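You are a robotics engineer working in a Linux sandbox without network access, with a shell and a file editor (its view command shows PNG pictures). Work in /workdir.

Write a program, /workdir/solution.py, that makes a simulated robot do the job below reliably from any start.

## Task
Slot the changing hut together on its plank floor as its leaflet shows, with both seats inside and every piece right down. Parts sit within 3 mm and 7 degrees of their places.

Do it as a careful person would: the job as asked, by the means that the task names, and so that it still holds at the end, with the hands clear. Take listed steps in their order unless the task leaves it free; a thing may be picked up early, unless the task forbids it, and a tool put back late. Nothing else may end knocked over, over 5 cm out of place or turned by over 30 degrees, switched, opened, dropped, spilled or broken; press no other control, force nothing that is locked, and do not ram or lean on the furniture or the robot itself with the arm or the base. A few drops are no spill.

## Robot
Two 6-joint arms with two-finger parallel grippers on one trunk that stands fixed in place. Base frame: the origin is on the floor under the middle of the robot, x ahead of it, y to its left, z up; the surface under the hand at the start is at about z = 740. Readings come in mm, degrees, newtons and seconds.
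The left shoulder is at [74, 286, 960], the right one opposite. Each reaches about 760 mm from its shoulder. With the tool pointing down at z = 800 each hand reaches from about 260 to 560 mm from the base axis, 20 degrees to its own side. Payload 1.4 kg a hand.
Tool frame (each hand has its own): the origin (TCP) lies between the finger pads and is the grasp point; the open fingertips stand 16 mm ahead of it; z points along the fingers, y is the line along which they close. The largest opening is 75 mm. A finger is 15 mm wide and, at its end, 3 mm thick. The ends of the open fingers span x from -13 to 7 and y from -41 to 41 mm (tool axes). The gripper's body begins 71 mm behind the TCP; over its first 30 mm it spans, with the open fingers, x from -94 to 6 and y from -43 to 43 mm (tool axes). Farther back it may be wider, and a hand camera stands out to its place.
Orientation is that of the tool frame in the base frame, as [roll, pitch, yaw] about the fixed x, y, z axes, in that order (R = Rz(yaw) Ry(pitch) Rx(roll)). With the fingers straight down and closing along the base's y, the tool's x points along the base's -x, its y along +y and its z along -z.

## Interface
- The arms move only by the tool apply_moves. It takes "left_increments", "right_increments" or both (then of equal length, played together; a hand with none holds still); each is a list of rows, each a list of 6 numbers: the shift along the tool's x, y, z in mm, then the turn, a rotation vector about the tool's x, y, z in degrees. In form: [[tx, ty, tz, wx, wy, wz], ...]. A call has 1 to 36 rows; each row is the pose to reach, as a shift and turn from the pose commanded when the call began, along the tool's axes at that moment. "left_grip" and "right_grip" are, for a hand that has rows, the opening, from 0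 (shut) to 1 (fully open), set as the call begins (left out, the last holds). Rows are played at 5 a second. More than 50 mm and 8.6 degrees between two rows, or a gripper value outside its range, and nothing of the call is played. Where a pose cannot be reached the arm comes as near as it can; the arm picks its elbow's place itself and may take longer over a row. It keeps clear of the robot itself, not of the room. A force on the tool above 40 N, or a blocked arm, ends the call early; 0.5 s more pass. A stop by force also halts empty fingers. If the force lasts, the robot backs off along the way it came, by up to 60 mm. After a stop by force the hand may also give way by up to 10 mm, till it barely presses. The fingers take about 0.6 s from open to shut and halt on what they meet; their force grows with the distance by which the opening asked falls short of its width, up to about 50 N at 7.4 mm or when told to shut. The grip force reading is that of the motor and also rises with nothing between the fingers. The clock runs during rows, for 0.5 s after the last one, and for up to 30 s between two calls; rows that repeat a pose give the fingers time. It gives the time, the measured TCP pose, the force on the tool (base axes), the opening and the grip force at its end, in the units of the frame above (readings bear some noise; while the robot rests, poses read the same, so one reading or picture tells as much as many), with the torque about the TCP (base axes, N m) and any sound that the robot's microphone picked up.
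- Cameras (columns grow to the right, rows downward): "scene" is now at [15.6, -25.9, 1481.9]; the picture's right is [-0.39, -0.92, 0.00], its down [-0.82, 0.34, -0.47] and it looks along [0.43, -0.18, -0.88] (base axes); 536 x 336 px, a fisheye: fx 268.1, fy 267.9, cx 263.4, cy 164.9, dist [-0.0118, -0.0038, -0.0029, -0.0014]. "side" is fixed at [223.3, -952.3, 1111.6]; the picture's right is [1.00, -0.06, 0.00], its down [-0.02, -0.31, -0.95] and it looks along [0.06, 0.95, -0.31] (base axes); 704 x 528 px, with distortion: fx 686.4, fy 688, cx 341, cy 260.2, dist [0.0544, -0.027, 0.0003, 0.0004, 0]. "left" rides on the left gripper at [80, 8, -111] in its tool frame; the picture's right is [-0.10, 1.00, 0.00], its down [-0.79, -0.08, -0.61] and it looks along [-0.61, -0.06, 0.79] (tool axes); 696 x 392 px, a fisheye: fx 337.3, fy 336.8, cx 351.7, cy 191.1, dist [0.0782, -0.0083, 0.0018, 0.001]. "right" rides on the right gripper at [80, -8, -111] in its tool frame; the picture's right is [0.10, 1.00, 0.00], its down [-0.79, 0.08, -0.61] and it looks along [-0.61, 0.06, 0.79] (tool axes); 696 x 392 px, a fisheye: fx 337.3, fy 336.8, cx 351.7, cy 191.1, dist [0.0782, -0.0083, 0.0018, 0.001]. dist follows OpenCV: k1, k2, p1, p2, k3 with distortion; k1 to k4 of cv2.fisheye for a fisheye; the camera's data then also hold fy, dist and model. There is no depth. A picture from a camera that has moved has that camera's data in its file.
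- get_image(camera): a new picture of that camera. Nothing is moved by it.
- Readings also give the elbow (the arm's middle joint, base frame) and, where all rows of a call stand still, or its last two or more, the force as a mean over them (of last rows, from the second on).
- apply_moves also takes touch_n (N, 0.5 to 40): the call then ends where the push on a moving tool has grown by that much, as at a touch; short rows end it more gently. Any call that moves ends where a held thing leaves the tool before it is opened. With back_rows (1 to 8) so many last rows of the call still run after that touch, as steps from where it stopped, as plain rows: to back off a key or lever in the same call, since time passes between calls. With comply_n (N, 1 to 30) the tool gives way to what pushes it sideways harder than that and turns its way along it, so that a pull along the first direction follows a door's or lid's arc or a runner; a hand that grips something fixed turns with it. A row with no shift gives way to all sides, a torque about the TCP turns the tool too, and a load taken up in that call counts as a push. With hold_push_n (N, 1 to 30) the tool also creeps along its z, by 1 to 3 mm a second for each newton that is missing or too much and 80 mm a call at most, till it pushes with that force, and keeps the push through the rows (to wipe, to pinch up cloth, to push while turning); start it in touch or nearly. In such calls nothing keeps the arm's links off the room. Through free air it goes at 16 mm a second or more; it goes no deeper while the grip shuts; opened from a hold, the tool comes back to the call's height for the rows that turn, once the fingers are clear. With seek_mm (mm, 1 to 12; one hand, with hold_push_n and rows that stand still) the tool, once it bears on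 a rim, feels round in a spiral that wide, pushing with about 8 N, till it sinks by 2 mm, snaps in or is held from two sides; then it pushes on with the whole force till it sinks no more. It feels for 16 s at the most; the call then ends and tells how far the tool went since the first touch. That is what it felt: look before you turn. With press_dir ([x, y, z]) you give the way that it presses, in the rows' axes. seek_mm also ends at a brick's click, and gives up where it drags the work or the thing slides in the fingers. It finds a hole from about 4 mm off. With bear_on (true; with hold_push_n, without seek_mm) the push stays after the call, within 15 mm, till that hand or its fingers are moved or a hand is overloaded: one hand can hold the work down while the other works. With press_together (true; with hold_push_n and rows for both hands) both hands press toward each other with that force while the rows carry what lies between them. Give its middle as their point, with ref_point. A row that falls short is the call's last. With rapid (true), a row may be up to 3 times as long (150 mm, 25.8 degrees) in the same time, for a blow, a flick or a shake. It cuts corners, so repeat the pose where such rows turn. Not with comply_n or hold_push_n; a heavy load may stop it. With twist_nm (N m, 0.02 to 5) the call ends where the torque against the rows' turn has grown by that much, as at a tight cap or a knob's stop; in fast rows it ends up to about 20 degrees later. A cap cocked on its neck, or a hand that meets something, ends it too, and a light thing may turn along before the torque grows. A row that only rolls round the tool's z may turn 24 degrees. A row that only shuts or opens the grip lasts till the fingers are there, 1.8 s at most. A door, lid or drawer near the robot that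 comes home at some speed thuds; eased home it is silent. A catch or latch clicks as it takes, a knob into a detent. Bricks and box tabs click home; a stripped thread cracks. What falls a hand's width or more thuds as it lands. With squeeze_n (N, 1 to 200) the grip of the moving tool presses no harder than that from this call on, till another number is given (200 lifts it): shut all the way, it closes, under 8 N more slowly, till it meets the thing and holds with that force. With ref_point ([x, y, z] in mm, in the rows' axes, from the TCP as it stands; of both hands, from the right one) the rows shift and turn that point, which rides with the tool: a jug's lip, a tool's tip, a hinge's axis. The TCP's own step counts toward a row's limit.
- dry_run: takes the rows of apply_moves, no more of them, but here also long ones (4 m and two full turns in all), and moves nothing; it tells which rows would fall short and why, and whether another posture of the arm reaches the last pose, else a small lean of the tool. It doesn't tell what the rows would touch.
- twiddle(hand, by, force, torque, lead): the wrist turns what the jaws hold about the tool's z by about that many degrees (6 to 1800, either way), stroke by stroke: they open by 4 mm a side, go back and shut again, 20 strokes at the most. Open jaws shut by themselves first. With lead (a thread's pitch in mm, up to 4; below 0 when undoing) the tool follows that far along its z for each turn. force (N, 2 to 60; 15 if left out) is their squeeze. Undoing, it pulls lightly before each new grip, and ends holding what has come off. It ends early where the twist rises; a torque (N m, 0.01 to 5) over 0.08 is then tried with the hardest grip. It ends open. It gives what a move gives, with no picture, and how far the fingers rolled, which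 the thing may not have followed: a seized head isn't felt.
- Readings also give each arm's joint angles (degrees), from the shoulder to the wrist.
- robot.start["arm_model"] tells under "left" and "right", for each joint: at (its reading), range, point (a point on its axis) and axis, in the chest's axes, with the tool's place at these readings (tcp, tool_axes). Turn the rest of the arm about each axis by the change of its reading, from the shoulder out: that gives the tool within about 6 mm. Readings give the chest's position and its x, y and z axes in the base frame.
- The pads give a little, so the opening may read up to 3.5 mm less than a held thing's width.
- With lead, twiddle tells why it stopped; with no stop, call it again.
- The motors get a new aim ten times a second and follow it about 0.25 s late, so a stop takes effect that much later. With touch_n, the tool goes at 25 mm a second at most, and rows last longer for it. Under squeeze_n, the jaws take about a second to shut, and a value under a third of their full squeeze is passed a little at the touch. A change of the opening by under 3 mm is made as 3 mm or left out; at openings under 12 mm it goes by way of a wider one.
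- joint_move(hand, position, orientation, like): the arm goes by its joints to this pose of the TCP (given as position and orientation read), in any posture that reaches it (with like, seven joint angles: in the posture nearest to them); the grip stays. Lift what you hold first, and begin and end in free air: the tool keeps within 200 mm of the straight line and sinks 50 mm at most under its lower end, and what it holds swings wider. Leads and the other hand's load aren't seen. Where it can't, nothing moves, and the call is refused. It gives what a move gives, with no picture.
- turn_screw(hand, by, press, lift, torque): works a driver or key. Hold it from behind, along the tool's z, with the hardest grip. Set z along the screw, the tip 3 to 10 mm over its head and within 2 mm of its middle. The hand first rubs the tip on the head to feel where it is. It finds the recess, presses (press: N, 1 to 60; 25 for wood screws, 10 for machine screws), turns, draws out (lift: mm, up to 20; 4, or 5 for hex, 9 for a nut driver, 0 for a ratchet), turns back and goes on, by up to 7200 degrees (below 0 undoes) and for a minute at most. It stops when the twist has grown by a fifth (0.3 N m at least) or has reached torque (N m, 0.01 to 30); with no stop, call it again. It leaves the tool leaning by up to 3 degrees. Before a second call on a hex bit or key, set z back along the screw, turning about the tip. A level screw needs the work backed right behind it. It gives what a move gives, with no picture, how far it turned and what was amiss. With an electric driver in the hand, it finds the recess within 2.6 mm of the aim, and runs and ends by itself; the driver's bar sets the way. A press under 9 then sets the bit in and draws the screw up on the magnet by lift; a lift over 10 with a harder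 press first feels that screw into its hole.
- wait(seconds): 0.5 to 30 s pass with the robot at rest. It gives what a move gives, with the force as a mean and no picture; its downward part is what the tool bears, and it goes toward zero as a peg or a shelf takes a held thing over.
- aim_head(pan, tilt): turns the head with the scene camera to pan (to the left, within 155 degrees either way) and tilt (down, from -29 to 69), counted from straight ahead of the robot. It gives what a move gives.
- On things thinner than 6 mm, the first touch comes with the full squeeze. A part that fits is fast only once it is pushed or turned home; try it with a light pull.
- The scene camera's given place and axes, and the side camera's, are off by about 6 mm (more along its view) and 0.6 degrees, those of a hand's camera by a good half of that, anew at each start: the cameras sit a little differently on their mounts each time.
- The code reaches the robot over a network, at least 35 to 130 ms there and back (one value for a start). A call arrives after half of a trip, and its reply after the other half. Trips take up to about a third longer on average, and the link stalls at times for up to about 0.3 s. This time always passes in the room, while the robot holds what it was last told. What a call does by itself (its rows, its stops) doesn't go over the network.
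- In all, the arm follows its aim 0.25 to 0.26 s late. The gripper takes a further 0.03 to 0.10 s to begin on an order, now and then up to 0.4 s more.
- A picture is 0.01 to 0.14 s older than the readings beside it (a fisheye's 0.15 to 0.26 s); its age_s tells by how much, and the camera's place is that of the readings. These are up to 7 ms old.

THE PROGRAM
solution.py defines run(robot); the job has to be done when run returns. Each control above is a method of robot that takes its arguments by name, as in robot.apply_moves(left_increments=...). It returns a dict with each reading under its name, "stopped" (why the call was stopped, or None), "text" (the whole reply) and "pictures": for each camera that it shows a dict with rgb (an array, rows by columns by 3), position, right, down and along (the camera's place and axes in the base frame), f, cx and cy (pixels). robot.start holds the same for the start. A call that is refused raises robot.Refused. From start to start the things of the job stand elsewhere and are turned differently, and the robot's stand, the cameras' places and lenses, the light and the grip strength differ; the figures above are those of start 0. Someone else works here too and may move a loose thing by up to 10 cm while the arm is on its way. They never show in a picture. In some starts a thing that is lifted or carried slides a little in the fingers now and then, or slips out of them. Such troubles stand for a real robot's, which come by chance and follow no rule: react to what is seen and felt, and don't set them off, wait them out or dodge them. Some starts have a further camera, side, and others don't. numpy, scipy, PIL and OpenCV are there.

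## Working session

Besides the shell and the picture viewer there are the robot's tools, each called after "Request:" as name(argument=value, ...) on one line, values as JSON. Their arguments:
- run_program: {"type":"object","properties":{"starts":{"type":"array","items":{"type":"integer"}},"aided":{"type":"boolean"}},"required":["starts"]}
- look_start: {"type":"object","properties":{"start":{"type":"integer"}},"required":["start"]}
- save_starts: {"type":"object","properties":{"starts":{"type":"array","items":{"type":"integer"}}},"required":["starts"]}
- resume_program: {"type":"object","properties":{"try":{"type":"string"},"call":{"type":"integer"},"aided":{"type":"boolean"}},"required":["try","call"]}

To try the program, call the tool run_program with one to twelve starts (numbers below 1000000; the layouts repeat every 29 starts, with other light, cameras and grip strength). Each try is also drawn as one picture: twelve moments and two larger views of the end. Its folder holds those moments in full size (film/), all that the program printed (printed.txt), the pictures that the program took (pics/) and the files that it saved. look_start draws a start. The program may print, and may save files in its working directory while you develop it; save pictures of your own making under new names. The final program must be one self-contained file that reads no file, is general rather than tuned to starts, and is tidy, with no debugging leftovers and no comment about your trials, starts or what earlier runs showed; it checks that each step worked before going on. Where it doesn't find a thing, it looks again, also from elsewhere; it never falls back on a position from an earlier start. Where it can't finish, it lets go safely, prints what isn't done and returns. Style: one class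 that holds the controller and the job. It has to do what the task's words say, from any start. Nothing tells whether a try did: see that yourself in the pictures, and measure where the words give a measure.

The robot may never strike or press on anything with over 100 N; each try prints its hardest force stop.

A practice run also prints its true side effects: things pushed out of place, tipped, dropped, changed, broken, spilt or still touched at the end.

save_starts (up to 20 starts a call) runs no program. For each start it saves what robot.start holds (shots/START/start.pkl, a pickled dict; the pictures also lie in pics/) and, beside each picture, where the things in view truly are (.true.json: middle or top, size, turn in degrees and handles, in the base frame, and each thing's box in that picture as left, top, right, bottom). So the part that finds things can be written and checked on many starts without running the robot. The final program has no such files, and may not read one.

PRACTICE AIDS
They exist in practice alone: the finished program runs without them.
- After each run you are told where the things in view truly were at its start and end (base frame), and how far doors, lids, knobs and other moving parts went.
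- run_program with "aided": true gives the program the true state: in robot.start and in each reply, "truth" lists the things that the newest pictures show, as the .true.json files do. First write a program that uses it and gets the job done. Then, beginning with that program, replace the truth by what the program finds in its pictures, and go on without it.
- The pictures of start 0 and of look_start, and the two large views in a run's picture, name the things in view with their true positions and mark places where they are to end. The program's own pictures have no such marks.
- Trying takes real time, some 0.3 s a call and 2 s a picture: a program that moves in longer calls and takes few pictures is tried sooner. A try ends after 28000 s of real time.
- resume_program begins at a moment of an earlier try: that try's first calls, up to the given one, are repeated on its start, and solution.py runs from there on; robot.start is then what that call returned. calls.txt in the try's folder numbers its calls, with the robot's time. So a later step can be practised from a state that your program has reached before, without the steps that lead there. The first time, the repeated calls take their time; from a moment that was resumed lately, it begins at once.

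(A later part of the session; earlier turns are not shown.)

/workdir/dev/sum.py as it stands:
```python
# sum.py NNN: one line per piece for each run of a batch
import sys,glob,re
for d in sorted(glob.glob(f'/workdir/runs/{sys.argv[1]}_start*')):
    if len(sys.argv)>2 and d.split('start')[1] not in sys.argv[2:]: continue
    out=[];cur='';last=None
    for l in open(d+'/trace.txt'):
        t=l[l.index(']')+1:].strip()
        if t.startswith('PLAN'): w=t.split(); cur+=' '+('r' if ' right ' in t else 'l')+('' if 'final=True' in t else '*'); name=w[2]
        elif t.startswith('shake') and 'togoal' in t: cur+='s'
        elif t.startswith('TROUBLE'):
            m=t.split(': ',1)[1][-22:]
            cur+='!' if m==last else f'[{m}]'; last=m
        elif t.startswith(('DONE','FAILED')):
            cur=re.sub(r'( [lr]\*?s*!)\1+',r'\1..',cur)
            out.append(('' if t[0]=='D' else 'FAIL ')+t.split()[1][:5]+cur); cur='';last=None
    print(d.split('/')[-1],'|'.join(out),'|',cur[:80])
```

Request:
run_program(starts=[37,38,39,40,30,33,58,54])

```text
start 37: the program ran to its end; ended at 1488 s after 614 calls; force stops 0; side effects: none; picture: runs/016_start37/film.png
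truly, at the start (base frame, mm): cabin seat middle [223.0, -181.0, 760.0], turned 177.0 degrees; cabin seat middle [216.0, -314.0, 749.0], turned -14.0 degrees; striped gable middle [420.0, 240.0, 809.0], turned 0.0 degrees; striped gable middle [420.0, 290.0, 809.0], turned 0.0 degrees; striped gable middle [420.0, 340.0, 809.0], turned 0.0 degrees; plain cabin wall middle [475.0, -175.0, 787.0], turned -90.0 degrees; doorway wall middle [428.0, -175.0, 787.0], turned -90.0 degrees; pink cabin door middle [305.0, 240.0, 783.0], turned 0.0 degrees; purple cabin door middle [305.0, 290.0, 783.0], turned 0.0 degrees; picket fence middle [225.0, 250.0, 772.0], turned -90.0 degrees; picket fence middle [225.0, 340.0, 772.0], turned -90.0 degrees; cabin roof middle [322.0, -175.0, 776.0], turned -90.0 degrees; pennant flag middle [305.0, 375.0, 779.0], turned 90.0 degrees; plank floor middle [360.0, 70.0, 754.0], turned -90.0 degrees; hut work board middle [340.0, 70.0, 750.0], turned -90.0 degrees; changing hut leaflet middle [678.0, 13.0, 873.0], turned -78.0 degrees
truly, at the end (base frame, mm): cabin seat middle [413.0, 104.0, 765.0], turned -94.0 degrees; cabin seat middle [409.0, 35.0, 765.0], turned 86.0 degrees; striped gable middle [386.0, 1.0, 811.0], turned -4.0 degrees; striped gable middle [391.0, 71.0, 811.0], turned -4.0 degrees; striped gable middle [396.0, 141.0, 811.0], turned -4.0 degrees; plain cabin wall middle [431.0, 69.0, 800.0], turned -94.0 degrees; doorway wall middle [351.0, 74.0, 800.0], turned -94.0 degrees; pink cabin door middle [334.0, 128.0, 785.0], turned -5.0 degrees; purple cabin door middle [327.0, 22.0, 785.0], turned -4.0 degrees; picket fence middle [273.0, 7.0, 774.0], turned -94.0 degrees; picket fence middle [283.0, 151.0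, 774.0], turned -94.0 degrees; cabin roof middle [391.0, 70.0, 858.0], turned -94.0 degrees; pennant flag middle [388.0, 56.0, 905.0], turned -99.0 degrees; tower staircase middle [475.0, -450.0, 775.0], turned -90.0 degrees; slide tower middle [475.0, -530.0, 781.0], turned -90.0 degrees; striped lifebuoy middle [425.0, -595.0, 746.0], turned -90.0 degrees
The seat: it does not slip in.
The seat: it does not sit right.
The purple door: the fingers missed it.
The hut is built.

start 38: the program ran to its end; ended at 1131 s after 439 calls; force stops 1, the hardest at 65 N; side effects: none; picture: runs/016_start38/film.png
truly, at the start (base frame, mm): cabin seat middle [213.0, -257.0, 749.0], turned 82.0 degrees; cabin seat middle [235.0, -408.0, 760.0], turned -16.0 degrees; striped gable middle [470.0, 90.0, 809.0], turned 0.0 degrees; striped gable middle [470.0, 140.0, 809.0], turned 0.0 degrees; striped gable middle [470.0, 190.0, 809.0], turned 0.0 degrees; plain cabin wall middle [525.0, -325.0, 787.0], turned -90.0 degrees; doorway wall middle [478.0, -325.0, 787.0], turned -90.0 degrees; pink cabin door middle [355.0, 90.0, 783.0], turned 0.0 degrees; purple cabin door middle [355.0, 140.0, 783.0], turned 0.0 degrees; picket fence middle [275.0, 100.0, 772.0], turned -90.0 degrees; picket fence middle [275.0, 190.0, 772.0], turned -90.0 degrees; cabin roof middle [372.0, -325.0, 776.0], turned -90.0 degrees; pennant flag middle [355.0, 225.0, 779.0], turned 90.0 degrees; plank floor middle [410.0, -80.0, 754.0], turned -90.0 degrees; hut work board middle [390.0, -80.0, 750.0], turned -90.0 degrees; changing hut leaflet middle [676.0, -84.0, 873.0], turned -87.0 degrees
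truly, at the end (base frame, mm): cabin seat middle [213.0, -257.0, 749.0], turned 82.0 degrees; cabin seat middle [460.0, -44.0, 765.0], turned -90.0 degrees; striped gable middle [441.0, -150.0, 811.0], turned 1.0 degrees; striped gable middle [441.0, -79.0, 811.0], turned 0.0 degrees; striped gable middle [440.0, -10.0, 811.0], turned 1.0 degrees; plain cabin wall middle [480.0, -79.0, 800.0], turned -90.0 degrees; doorway wall middle [400.0, -80.0, 800.0], turned -90.0 degrees; pink cabin door middle [379.0, -27.0, 785.0], turned 0.0 degrees; purple cabin door middle [379.0, -133.0, 785.0], turned 0.0 degrees; picket fence middle [327.0, -152.0, 774.0], turned -90.0 degrees; picket fence middle [327.0, -8.0, 774.0], turned -89.0 degrees; cabin roof middle [441.0, -80.0, 858.0], turned -90.0 degrees; pennant flag middle [440.0, -95.0, 905.0], turned -91.0 degrees; tower staircase middle [525.0, -600.0, 775.0], turned -90.0 degrees; slide tower middle [525.0, -680.0, 781.0], turned -90.0 degrees
The seat: no hand can take it to its place.
FAILED seat
The fence: it does not sit right.
The fence: the left arm stopped short (stopped in row 1 (left hand): the force on the tool passed its limit at 65 N (the readings are from after the stop); the commanded pose is now the measured one).
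The roof: it does not sit right.
Not in place: seat.

start 39: the program ran to its end; ended at 1215 s after 474 calls; force stops 0; side effects: none; picture: runs/016_start39/film.png
truly, at the start (base frame, mm): cabin seat middle [292.0, -330.0, 760.0], turned 178.0 degrees; cabin seat middle [284.0, -507.0, 749.0], turned 157.0 degrees; striped gable middle [520.0, 40.0, 809.0], turned 0.0 degrees; striped gable middle [520.0, 90.0, 809.0], turned 0.0 degrees; striped gable middle [520.0, 140.0, 809.0], turned 0.0 degrees; plain cabin wall middle [575.0, -375.0, 787.0], turned -90.0 degrees; doorway wall middle [528.0, -375.0, 787.0], turned -90.0 degrees; pink cabin door middle [405.0, 40.0, 783.0], turned 0.0 degrees; purple cabin door middle [405.0, 90.0, 783.0], turned 0.0 degrees; picket fence middle [325.0, 50.0, 772.0], turned -90.0 degrees; picket fence middle [325.0, 140.0, 772.0], turned -90.0 degrees; cabin roof middle [422.0, -375.0, 776.0], turned -90.0 degrees; pennant flag middle [405.0, 175.0, 779.0], turned 90.0 degrees; plank floor middle [460.0, -130.0, 754.0], turned -90.0 degrees; hut work board middle [440.0, -130.0, 750.0], turned -90.0 degrees
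truly, at the end (base frame, mm): cabin seat middle [511.0, -95.0, 765.0], turned 90.0 degrees; cabin seat middle [511.0, -165.0, 765.0], turned 90.0 degrees; striped gable middle [491.0, -200.0, 811.0], turned 0.0 degrees; striped gable middle [491.0, -130.0, 811.0], turned 0.0 degrees; striped gable middle [491.0, -60.0, 811.0], turned 0.0 degrees; plain cabin wall middle [531.0, -130.0, 800.0], turned -90.0 degrees; doorway wall middle [452.0, -130.0, 800.0], turned -90.0 degrees; pink cabin door middle [430.0, -77.0, 785.0], turned 0.0 degrees; purple cabin door middle [430.0, -183.0, 785.0], turned 1.0 degrees; picket fence middle [378.0, -202.0, 774.0], turned -90.0 degrees; picket fence middle [378.0, -58.0, 774.0], turned -90.0 degrees; cabin roof middle [491.0, -130.0, 858.0], turned 90.0 degrees; pennant flag middle [493.0, -145.0, 905.0], turned -83.0 degrees; tower staircase middle [575.0, -650.0, 775.0], turned -90.0 degrees
The seat: the right arm stopped short (out of reach).
The hut is built.

start 40: the program ran to its end; ended at 993 s after 392 calls; force stops 0; side effects: none; picture: runs/016_start40/film.png
truly, at the start (base frame, mm): cabin seat middle [194.0, -144.0, 760.0], turned -51.0 degrees; cabin seat middle [187.0, -288.0, 760.0], turned 129.0 degrees; striped gable middle [420.0, 240.0, 809.0], turned 0.0 degrees; striped gable middle [420.0, 290.0, 809.0], turned 0.0 degrees; striped gable middle [420.0, 340.0, 809.0], turned 0.0 degrees; plain cabin wall middle [475.0, -175.0, 787.0], turned -90.0 degrees; doorway wall middle [428.0, -175.0, 787.0], turned -90.0 degrees; pink cabin door middle [305.0, 240.0, 783.0], turned 0.0 degrees; purple cabin door middle [305.0, 290.0, 783.0], turned 0.0 degrees; picket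 fence middle [225.0, 250.0, 772.0], turned -90.0 degrees; picket fence middle [225.0, 340.0, 772.0], turned -90.0 degrees; cabin roof middle [322.0, -175.0, 776.0], turned -90.0 degrees; pennant flag middle [305.0, 375.0, 779.0], turned 90.0 degrees; plank floor middle [360.0, 70.0, 754.0], turned -90.0 degrees; hut work board middle [340.0, 70.0, 750.0], turned -90.0 degrees; changing hut leaflet middle [679.0, 91.0, 873.0], turned -97.0 degrees
truly, at the end (base frame, mm): cabin seat middle [410.0, 105.0, 765.0], turned -90.0 degrees; cabin seat middle [410.0, 36.0, 765.0], turned -90.0 degrees; striped gable middle [390.0, 0.0, 811.0], turned 0.0 degrees; striped gable middle [390.0, 70.0, 811.0], turned 0.0 degrees; striped gable middle [390.0, 140.0, 811.0], turned 0.0 degrees; plain cabin wall middle [430.0, 70.0, 800.0], turned -90.0 degrees; doorway wall middle [350.0, 70.0, 800.0], turned -90.0 degrees; pink cabin door middle [330.0, 123.0, 785.0], turned 0.0 degrees; purple cabin door middle [305.0, 290.0, 783.0], turned 0.0 degrees; picket fence middle [277.0, -1.0, 774.0], turned -90.0 degrees; picket fence middle [277.0, 142.0, 774.0], turned -90.0 degrees; cabin roof middle [390.0, 70.0, 858.0], turned -90.0 degrees; pennant flag middle [389.0, 54.0, 905.0], turned -90.0 degrees; tower staircase middle [475.0, -450.0, 775.0], turned -90.0 degrees; slide tower middle [475.0, -530.0, 781.0], turned -90.0 degrees; striped lifebuoy middle [425.0, -595.0, 746.0], turned -90.0 degrees
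The seat: the left arm stopped short (out of reach).
The seat: the left arm stopped short (stopped in row 3 (left hand): the held thing left the tool; the commanded pose is now the measured one).
The seat: the right arm stopped short (out of reach).
The purple door: no hand can take it to its place.
FAILED purple door
Not in place: purple door.

start 30: the program ran to its end; ended at 1175 s after 457 calls; force stops 0; side effects: none; picture: runs/016_start30/film.png
truly, at the start (base frame, mm): cabin seat middle [359.0, -307.0, 760.0], turned 157.0 degrees; cabin seat middle [334.0, -439.0, 760.0], turned -97.0 degrees; striped gable middle [570.0, 90.0, 809.0], turned 0.0 degrees; striped gable middle [570.0, 140.0, 809.0], turned 0.0 degrees; striped gable middle [570.0, 190.0, 809.0], turned 0.0 degrees; plain cabin wall middle [625.0, -325.0, 787.0], turned -90.0 degrees; doorway wall middle [578.0, -325.0, 787.0], turned -90.0 degrees; pink cabin door middle [455.0, 90.0, 783.0], turned 0.0 degrees; purple cabin door middle [455.0, 140.0, 783.0], turned 0.0 degrees; picket fence middle [375.0, 100.0, 772.0], turned -90.0 degrees; picket fence middle [375.0, 190.0, 772.0], turned -90.0 degrees; cabin roof middle [483.0, -439.0, 776.0], turned -86.0 degrees; pennant flag middle [455.0, 225.0, 779.0], turned 90.0 degrees; plank floor middle [510.0, -80.0, 754.0], turned -90.0 degrees; hut work board middle [490.0, -80.0, 750.0], turned -90.0 degrees
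truly, at the end (base frame, mm): cabin seat middle [547.0, -44.0, 765.0], turned 89.0 degrees; cabin seat middle [547.0, 26.0, 765.0], turned 89.0 degrees; striped gable middle [525.0, -80.0, 811.0], turned -1.0 degrees; striped gable middle [526.0, -10.0, 811.0], turned -1.0 degrees; striped gable middle [528.0, 66.0, 811.0], turned -1.0 degrees; plain cabin wall middle [607.0, -326.0, 761.0], turned -89.0 degrees; doorway wall middle [558.0, -255.0, 787.0], turned -91.0 degrees; pink cabin door middle [443.0, 160.0, 783.0], turned -1.0 degrees; purple cabin door middle [444.0, 213.0, 783.0], turned -1.0 degrees; picket fence middle [364.0, 171.0, 772.0], turned -91.0 degrees; picket fence middle [365.0, 261.0, 772.0], turned -91.0 degrees; cabin roof middle [465.0, -379.0, 776.0], turned -85.0 degrees; pennant flag middle [446.0, 296.0, 778.0], turned 89.0 degrees
The plain wall: the fingers missed it.
The plain wall: it does not slip in.
The plain wall: the plain wall is not to be seen.
FAILED plain wall
The doorway wall: the plain wall is not to be seen.
FAILED doorway wall
The purple door: the plain wall is not to be seen.
FAILED purple door
The pink door: the plain wall is not to be seen.
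FAILED pink door
The fence: the plain wall is not to be seen.
FAILED fence
The fence: the plain wall is not to be seen.
FAILED fence
The roof: the plain wall is not to be seen.
FAILED roof
The flag: the plain wall is not to be seen.
FAILED flag
Not in place: plain wall, doorway wall, purple door, pink door, fence, fence, roof, flag.

start 33: the program ran to its end; ended at 1452 s after 568 calls; force stops 0; side effects: none; picture: runs/016_start33/film.png
truly, at the start (base frame, mm): cabin seat middle [190.0, -244.0, 760.0], turned 71.0 degrees; cabin seat middle [192.0, -341.0, 760.0], turned 103.0 degrees; striped gable middle [420.0, 90.0, 809.0], turned 0.0 degrees; striped gable middle [420.0, 140.0, 809.0], turned 0.0 degrees; striped gable middle [420.0, 190.0, 809.0], turned 0.0 degrees; plain cabin wall middle [475.0, -325.0, 787.0], turned -90.0 degrees; doorway wall middle [428.0, -325.0, 787.0], turned -90.0 degrees; pink cabin door middle [305.0, 90.0, 783.0], turned 0.0 degrees; purple cabin door middle [305.0, 140.0, 783.0], turned 0.0 degrees; picket fence middle [225.0, 100.0, 772.0], turned -90.0 degrees; picket fence middle [225.0, 190.0, 772.0], turned -90.0 degrees; cabin roof middle [331.0, -340.0, 776.0], turned -94.0 degrees; pennant flag middle [305.0, 225.0, 779.0], turned 90.0 degrees; plank floor middle [360.0, -80.0, 754.0], turned -90.0 degrees; hut work board middle [340.0, -80.0, 750.0], turned -90.0 degrees; changing hut leaflet middle [635.0, -192.0, 873.0], turned -96.0 degrees
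truly, at the end (base frame, mm): cabin seat middle [408.0, -117.0, 765.0], turned 89.0 degrees; cabin seat middle [410.0, -46.0, 765.0], turned -92.0 degrees; striped gable middle [387.0, -151.0, 811.0], turned -2.0 degrees; striped gable middle [389.0, -81.0, 811.0], turned -2.0 degrees; striped gable middle [391.0, -11.0, 811.0], turned -2.0 degrees; plain cabin wall middle [429.0, -82.0, 800.0], turned -92.0 degrees; doorway wall middle [349.0, -80.0, 800.0], turned -92.0 degrees; pink cabin door middle [329.0, -26.0, 785.0], turned -2.0 degrees; purple cabin door middle [327.0, -132.0, 785.0], turned -1.0 degrees; picket fence middle [274.0, -150.0, 774.0], turned -91.0 degrees; picket fence middle [278.0, -6.0, 774.0], turned -92.0 degrees; cabin roof middle [389.0, -81.0, 858.0], turned -92.0 degrees; pennant flag middle [387.0, -96.0, 905.0], turned -96.0 degrees; tower staircase middle [475.0, -600.0, 775.0], turned -90.0 degrees; slide tower middle [475.0, -680.0, 781.0], turned -90.0 degrees; striped lifebuoy middle [425.0, -745.0, 746.0], turned -90.0 degrees
The seat: it is no longer where it was seen.
The seat: it does not slip in.
The seat: it is no longer where it was seen.
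The hut is built.

start 58: the program ran to its end; ended at 989 s after 394 calls; force stops 0; side effects: none; picture: runs/016_start58/film.png
truly, at the start (base frame, mm): cabin seat middle [229.0, -201.0, 760.0], turned -138.0 degrees; cabin seat middle [215.0, -405.0, 760.0], turned -90.0 degrees; striped gable middle [420.0, 40.0, 809.0], turned 0.0 degrees; striped gable middle [420.0, 90.0, 809.0], turned 0.0 degrees; striped gable middle [420.0, 140.0, 809.0], turned 0.0 degrees; plain cabin wall middle [475.0, -375.0, 787.0], turned -90.0 degrees; doorway wall middle [428.0, -375.0, 787.0], turned -90.0 degrees; pink cabin door middle [305.0, 40.0, 783.0], turned 0.0 degrees; purple cabin door middle [305.0, 90.0, 783.0], turned 0.0 degrees; picket fence middle [225.0, 50.0, 772.0], turned -90.0 degrees; picket fence middle [225.0, 140.0, 772.0], turned -90.0 degrees; cabin roof middle [322.0, -375.0, 776.0], turned -90.0 degrees; pennant flag middle [305.0, 175.0, 779.0], turned 90.0 degrees; plank floor middle [360.0, -130.0, 754.0], turned -90.0 degrees; hut work board middle [340.0, -130.0, 750.0], turned -90.0 degrees; changing hut leaflet middle [660.0, -63.0, 873.0], turned -83.0 degrees
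truly, at the end (base frame, mm): cabin seat middle [409.0, -95.0, 765.0], turned -90.0 degrees; cabin seat middle [409.0, -166.0, 765.0], turned -90.0 degrees; striped gable middle [389.0, -201.0, 811.0], turned 0.0 degrees; striped gable middle [389.0, -130.0, 811.0], turned 0.0 degrees; striped gable middle [389.0, -60.0, 811.0], turned 0.0 degrees; plain cabin wall middle [429.0, -130.0, 800.0], turned -90.0 degrees; doorway wall middle [349.0, -130.0, 800.0], turned -90.0 degrees; pink cabin door middle [328.0, -78.0, 785.0], turned 0.0 degrees; purple cabin door middle [328.0, -184.0, 785.0], turned 0.0 degrees; picket fence middle [277.0, -203.0, 774.0], turned -90.0 degrees; picket fence middle [276.0, -59.0, 774.0], turned -90.0 degrees; cabin roof middle [389.0, -131.0, 858.0], turned -90.0 degrees; pennant flag middle [389.0, -146.0, 905.0], turned -83.0 degrees; tower staircase middle [475.0, -650.0, 775.0], turned -90.0 degrees; slide tower middle [475.0, -730.0, 781.0], turned -90.0 degrees; plank floor middle [359.0, -130.0, 754.0], turned -90.0 degrees
The hut is built.

start 54: the program ran to its end; ended at 1307 s after 529 calls; force stops 0; side effects: none; picture: runs/016_start54/film.png
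truly, at the start (base frame, mm): cabin seat middle [287.0, -145.0, 760.0], turned 93.0 degrees; cabin seat middle [266.0, -336.0, 760.0], turned -91.0 degrees; striped gable middle [470.0, 140.0, 809.0], turned 0.0 degrees; striped gable middle [470.0, 190.0, 809.0], turned 0.0 degrees; striped gable middle [470.0, 240.0, 809.0], turned 0.0 degrees; plain cabin wall middle [525.0, -275.0, 787.0], turned -90.0 degrees; doorway wall middle [478.0, -275.0, 787.0], turned -90.0 degrees; pink cabin door middle [355.0, 140.0, 783.0], turned 0.0 degrees; purple cabin door middle [355.0, 190.0, 783.0], turned 0.0 degrees; picket fence middle [275.0, 150.0, 772.0], turned -90.0 degrees; picket fence middle [275.0, 240.0, 772.0], turned -90.0 degrees; cabin roof middle [372.0, -275.0, 776.0], turned -90.0 degrees; pennant flag middle [355.0, 275.0, 779.0], turned 90.0 degrees; plank floor middle [410.0, -30.0, 754.0], turned -90.0 degrees; hut work board middle [390.0, -30.0, 750.0], turned -90.0 degrees
truly, at the end (base frame, mm): cabin seat middle [463.0, 7.0, 765.0], turned 89.0 degrees; cabin seat middle [463.0, -63.0, 765.0], turned 90.0 degrees; striped gable middle [443.0, -98.0, 811.0], turned 0.0 degrees; striped gable middle [443.0, -28.0, 811.0], turned 0.0 degrees; striped gable middle [443.0, 42.0, 811.0], turned 0.0 degrees; plain cabin wall middle [483.0, -28.0, 800.0], turned -90.0 degrees; doorway wall middle [403.0, -28.0, 800.0], turned -90.0 degrees; pink cabin door middle [382.0, 25.0, 785.0], turned -1.0 degrees; purple cabin door middle [382.0, -81.0, 785.0], turned 0.0 degrees; picket fence middle [330.0, -100.0, 774.0], turned -90.0 degrees; picket fence middle [330.0, 44.0, 774.0], turned -90.0 degrees; cabin roof middle [443.0, -28.0, 858.0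], turned -90.0 degrees; pennant flag middle [442.0, -43.0, 905.0], turned -93.0 degrees; tower staircase middle [525.0, -550.0, 775.0], turned -90.0 degrees; slide tower middle [525.0, -630.0, 781.0], turned -90.0 degrees; striped lifebuoy middle [475.0, -695.0, 746.0], turned -90.0 degrees
The seat: it does not slip in.
The hut is built.
```

```bash
cd /workdir; python3 dev/sum.py 016
```

```text
016_start30 seat rsss|seat rs|gable rss|gable ls|gable ls|FAIL plain r[the fingers missed it.] rssssssssssssssss[it does not slip in.]ssssssss[all is not to be seen.]!!!|FAIL doorw[all is not to be seen.]!!!|FAIL purpl[all is not to be seen.]!!!|FAIL pink[all is not to be seen.]!!!|FAIL fence[all is not to be seen.]!!!|FAIL fence[all is not to be seen.]!!!|FAIL roof[all is not to be seen.]!!!|FAIL flag[all is not to be seen.]!!! | 
016_start33 seat r[ger where it was seen.] r! rsssssssssss[it does not slip in.]sssssssssss! r[ger where it was seen.] rsss|seat rssss|gable rs|gable ls|gable ls|plain rsssssss|doorw rsssssssss|purpl rs|pink ls|fence ls|fence lss|roof rss|flag ls | 
016_start37 seat lsssssssssss[it does not slip in.]sssssssssss[it does not sit right.] lssss|seat r*ss l*s ls|gable ls|gable ls|gable ls|plain rsss|doorw rssssss|purpl r[the fingers missed it.] ls|pink ls|fence ls|fence ls|roof rss|flag lsssss | 
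016_start38 seat rss|FAIL seat[ take it to its place.]!!!|gable rs|gable ls|gable ls|plain rsssss|doorw rsssss|purpl rs|pink rs|fence rsss[it does not sit right.]|fence l[now the measured one).] ls|roof rsssss[it does not sit right.] rssss! rsss|flag ls | 
016_start39 seat rss|seat r*ss r*[ short (out of reach).] r*! r*sss rs|gable rs|gable rs|gable ls|plain rsssssss|doorw rsssssss|purpl rs|pink ls|fence rs|fence ls|roof rs|flag ls|roof rss | 
016_start40 seat l[ short (out of reach).] l! l[now the measured one).] lssssss|seat r*[ short (out of reach).] r*ssssss ls|gable ls|gable ls|gable ls|plain rsss|doorw rsss|FAIL purpl[ take it to its place.]!!!|pink ls|fence ls|fence ls|roof rs|flag ls | 
016_start54 seat rsssssssssss[it does not slip in.]sssssssssss!s rss|seat rsssss|gable ls|gable ls|gable ls|plain rsssss|doorw rsss|purpl ls|pink ls|fence ls|fence ls|roof rssss|flag ls | 
016_start58 seat rss|seat rs|gable rs|gable rs|gable ls|plain rsssssss|doorw rsss|purpl ls|pink ls|fence rsss|fence ls|roof rss|flag rsss | 
```

View /workdir/runs/016_start30/film.png

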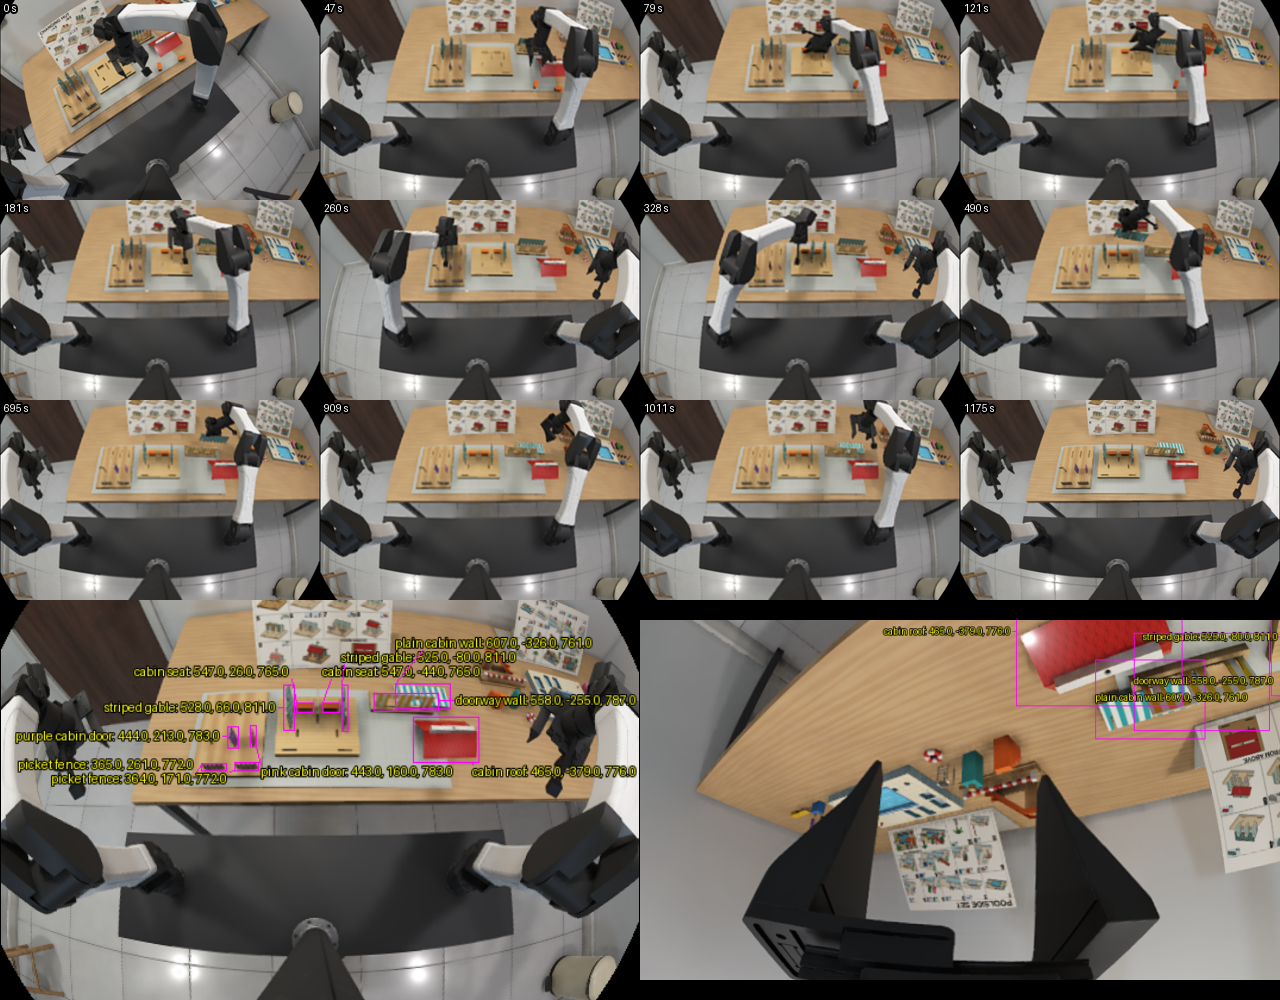

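```bash
cd /workdir; grep -n "" runs/016_start30/trace.txt | sed -n '60,125p' | cut -c1-230
```

```text
60:[  195| 334]     shake c72 e41 off [-1.9 -1.4 -6.2] F [-5.6 -5.4 -0.8]
61:[  199| 337]     shake c73 e40 off [ 0.2  0.7 -2.1] F [6.2 6.1 0.3]
62:[  201| 340]   shut c74 gap 2.2
63:[  204| 348]     glide c76 e36 off [ -2.5  -2.3 -15.1] F [ 9.8 10.2 -0.9] togoal [ 26.0 237.3  10.8  -0.6   1.3   0.1]
64:[  208| 354]     shake c77 e36 off [-0.3 -1.8 -7.1] F [-3.8 -4.7 -1.7] togoal [ 28.9 238.6  18.9   0.0   0.8   0.0]
65:[  208| 355]   route right -> [ 15.7 -69.4 106.8] y-0 p50 r0 top 151 (0.3s)
66:[  212| 363]   vantage [ 57.0 106.2 135.4] y-55 p40 r0 (1.8s)
67:[  221| 379]   look#69 c82 l 0.99/135,0.99/636 [ 0.3 -1.9  0.2  0.4  0.5 -0.2] r 1.00/365,0.95/499 [-0.2  1.0 -0.0 -0.0 -0.2  0.2] | 0.81/504 inhand [ 0.1  0.1 -1.9  0.1 -0.3  0.4] togoal [-4.3 -1.2 23.0  0.2  0.3 -1.1]
68:[  224| 384]     glide c83 e111 off [-1.9 -1.0 -3.5] F [-0.8 -0.8 -1.1] togoal [-2.7 -1.2 11.4 -0.1  0.6  0.1]
69:[  230| 398]     shake c84 e112 off [0.5 0.4 5.0] F [0.1 0.5 3.7] togoal [ 0.7  0.6  0.0  0.1 -0.1  0.1]
70:[  230| 402]   look#72 c86 l 0.99/126,0.99/573 [-0.1 -0.4  0.0  0.0 -0.0  0.0] r 0.99/325,0.98/824 [-0.2 -0.6 -0.4  0.1 -0.0  0.0] | 0.80/487 inhand [-0.1 -0.0 -0.1  0.0  0.1  0.0] togoal [ 0.5 -0.0  0.5  0.1 -0.0 -0.0]
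71:[  232| 409]     opening 39.0
72:[  237| 414]     glide c89 e120 off [-1.7  0.6 -2.5] F [ 1.6 -0.2 -0.8]
73:[  237| 418]   look#76 c91 l 1.00/125,0.99/575 [-0.0  0.3  0.1 -0.0  0.1 -0.0] r 1.00/398,0.91/472 [-0.5 -1.2  0.6  0.1 -0.1  0.2] | 0.82/444 moved [-0.0 -0.0 -0.3 -0.5  0.0 -0.0] togoal [ 0.5 -0.0  0.5 -0.3 -0.1 -0.0]
74:[  244| 422] DONE gable 63 floor [-0.1  0.7  0.0  0.0  0.0 -0.0]
75:[  244| 423] PLAN c92 gable left final=True cost 2.7 w3 from [ 60.0 220.0  88.0] y0 p50 r0 to [29.9  0.7 90.0] y-0 p50 r0 (0.5s)
76:[  244| 423]     opening 39.0
77:[  246| 424]   route right -> [-241.3 -373.1  281.1] y-39 p27 r0 top 281 (0.1s)
78:[  251| 428]   route left -> [ 14.0 220.0 126.6] y0 p50 r-0 top 273 (0.1s)
79:[  256| 434]   look#81 c96 l 1.00/97,0.96/264 [-0.4 -1.7  0.6  0.4 -0.2 -0.0] | 0.70/106 moved [ 0.0  0.1 -0.0  0.1  0.0 -0.3] togoal [ 30.0 219.4  -2.0   0.1   0.0  -0.3]
80:[  260| 437]     glide c97 e103 off [-1.5 -0.9 -1.0] F [ 0.7 -0.6  1.1]
81:[  264| 440]     shake c98 e103 off [-2.2 -0.2 -3.9] F [-1.0  0.5 -1.4]
82:[  268| 442]     shake c99 e103 off [-2.6  0.7 -4.1] F [-2.9  0.3 -0.2]
83:[  272| 445]     shake c100 e103 off [-0.7  0.5 -3.0] F [ 0.0  0.3 -0.7]
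84:[  273| 448]   shut c101 gap 2.2
85:[  276| 459]     glide c103 e100 off [-2.5  0.3 -6.5] F [ 1.5  0.5 -1.5] togoal [ 26.1 220.9  19.5   0.5   0.9  -0.2]
86:[  276| 459]   route left -> [ 30.4   0.7 116.2] y-0 p50 r-0 top 142 (0.1s)
87:[  280| 466]   vantage [  54.9 -180.2  141.8] y55 p40 r-0 (1.9s)
88:[  288| 485]   look#92 c108 r 0.95/157,0.99/472 [ 0.0 -0.1  0.8  0.1  0.3  0.0] l 1.00/222,0.73/86 [ 1.8 -1.5 -0.5  0.2  0.0  0.2] | 0.65/339 inhand [-1.0  0.1 -0.8  0.3 -0.4  0.1] togoal [-4.6 -1.7 24.0  0.5  0.4 -1.4]
89:[  292| 491]     glide c109 e57 off [-1.0 -0.6 -2.2] F [-6.0  7.0 -1.4] togoal [-1.9 -0.3 12.8  0.2  0.6 -0.6]
90:[  297| 509]     shake c110 e60 off [ 0.0 -0.4  5.6] F [ 2.7 -4.0  2.6] togoal [ 0.2 -0.6  0.6 -0.1 -0.1 -0.1]
91:[  297| 515]   look#95 c112 r 0.95/153,0.99/490 [ 0.1  0.1 -0.2 -0.0 -0.0  0.0] l 1.00/293,0.90/234 [ 0.1  0.6  0.3 -0.0 -0.0  0.0] | 0.51/274 inhand [ 0.2  0.0  0.4 -0.0  0.4  0.1] togoal [-0.1 -0.1 -0.1 -0.1  0.3 -0.2]
92:[  300| 522]     opening 39.0
93:[  304| 526]     glide c115 e69 off [-0.1  1.8 -5.1] F [ 2.7 -4.9  0.1]
94:[  304| 530]   look#99 c117 r 0.95/156,0.97/495 [ 0.1 -0.0 -0.1  0.0  0.0  0.0] l 0.99/290,0.97/117 [-0.1  1.6  1.0 -0.1 -0.1 -0.1] | 0.87/317 moved [ 0.2 -0.4  0.3  5.5 -0.2  0.1] togoal [ 0.2 -0.3  0.5  5.5  0.0 -0.1]
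95:[  311| 534] DONE gable 66 floor [-0.1  1.0  0.0  0.0  0.0 -0.0]
96:[  311| 534] PLAN c118 gable left final=True cost 2.0 w3 from [ 60.0 270.0  88.0] y0 p40 r0 to [29.9 71.0 90.0] y-0 p40 r0 (0.3s)
97:[  311| 534]     opening 39.0
98:[  312| 535]   route left -> [ 21.4 270.0 134.0] y0 p40 r-0 top 142 (0.2s)
99:[  316| 539]   look#103 c121 l 0.96/188,1.00/311 [ 0.7 -0.7  0.6  0.1  0.0 -0.0] | 0.59/111 moved [ 0.0  0.1  0.0 -0.0  0.0 -0.2] togoal [ 30.0 199.3  -2.0  -0.0   0.0  -0.2]
100:[  320| 541]     glide c122 e95 off [-0.6 -0.9 -0.9] F [-2.7  0.1 -0.1]
101:[  321| 544]   shut c123 gap 2.2
102:[  324| 554]     glide c125 e93 off [-2.3  0.9 -6.5] F [ 1.6 -1.2 -1.5] togoal [ 26.4 201.2  19.5   0.6   0.8   0.2]
103:[  324| 554]   route left -> [ 29.2  70.9 116.0] y-0 p40 r-0 top 141 (0.1s)
104:[  328| 562]   vantage [-69.1 -94.2 141.8] y105 p40 r-0 (1.5s)
105:[  337| 581]   look#111 c130 r 0.94/160,0.95/284 [ 0.2 -0.9 -0.7  0.1  0.3 -0.2] l 0.89/185,0.97/196 [ 0.6 -1.3  0.0  0.1 -0.0  0.2] | 0.73/396 inhand [ 0.3  0.3 -0.9  0.4 -0.3 -0.1] togoal [-4.4 -2.4 24.9 -0.2  0.4 -1.2]
106:[  340| 586]     glide c131 e66 off [-2.3 -1.7 -1.6] F [-2.3  1.4  0.2] togoal [-2.8 -1.6 13.4  0.0  0.3 -0.5]
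107:[  346| 602]     shake c132 e68 off [-0.6 -1.0  5.2] F [ 6.3 -5.7  3.8] togoal [-0.3 -1.4  0.2 -0.2 -0.2 -0.2]
108:[  346| 607]   look#114 c134 r 0.95/162,0.96/275 [ 0.0 -0.3  0.1 -0.0 -0.0 -0.0] l 1.00/193,0.96/400 [-0.6  1.2  0.2 -0.1 -0.0 -0.2] | 0.62/289 inhand [-0.1 -0.0  0.2 -0.0 -0.0 -0.0] togoal [ 0.3 -0.2  0.3 -0.3 -0.2 -0.1]
109:[  349| 614]     opening 39.0
110:[  353| 622]     glide c137 e75 off [ 0.2  2.0 -5.4] F [ 0.2  1.0 -0.3]
111:[  353| 625]   look#118 c139 r 0.95/163,0.97/279 [ 0.0 -0.4 -0.3 -0.1 -0.0  0.0] l 1.00/264,0.96/282 [-1.2  1.3  1.3 -0.1  0.1 -0.1] | 0.74/261 moved [ 0.5  0.8 -0.2  0.3  0.2 -0.1] togoal [ 0.1  0.2  0.3  0.0 -0.0 -0.2]
112:[  361| 630] DONE gable 50 floor [0.6 0.8 0.0 0.0 0.0 0.1]
113:[  361| 647] PLAN c140 plain wall right final=True cost 6.6 w3 from [ 115.0 -205.0   67.0] y90 p50 r0 to [70.5 41.0 80.0] y90 p50 r0 (17.6s)
114:[  361| 647]     opening 37.0
115:[  380| 658]   route left -> [-240.1  522.8  273.9] y36 p23 r0 top 274 (0.1s)
116:[  386| 662]   route right -> [ 114.7 -250.8  105.5] y93 p48 r-19 top 284 (0.1s)
117:[  392| 668]   look#123 c144 r 0.97/145,0.99/162 [ 1.7  1.0  2.3 -0.1 -0.0  0.5] | 0.87/304 moved [-0.0  0.1 -0.1  0.1  0.1 -0.2] togoal [-245.9  -44.1  -13.1    0.1    0.1   -0.3]
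118:[  396| 671]     glide c145 e27 off [ 1.8 -1.6  2.7] F [-0.6  0.4  0.8]
119:[  400| 673]     shake c146 e27 off [-0.6 -0.1 -3.9] F [-6.8  1.5 -1.7]
120:[  404| 675]     shake c147 e28 off [-0.9  0.2 -2.2] F [-6.0  2.1 -1.5]
121:[  407| 681]   shut c148 gap 6.1
122:[  408| 684]     opening 15.0
123:[  412| 691]     glide c151 e27 off [-1.8  0.3 -4.3] F [-1.3 -0.1 -0.7]
124:[  412| 691] TROUBLE The plain wall: the fingers missed it.
125:[  412| 691] FIND plain wall
```

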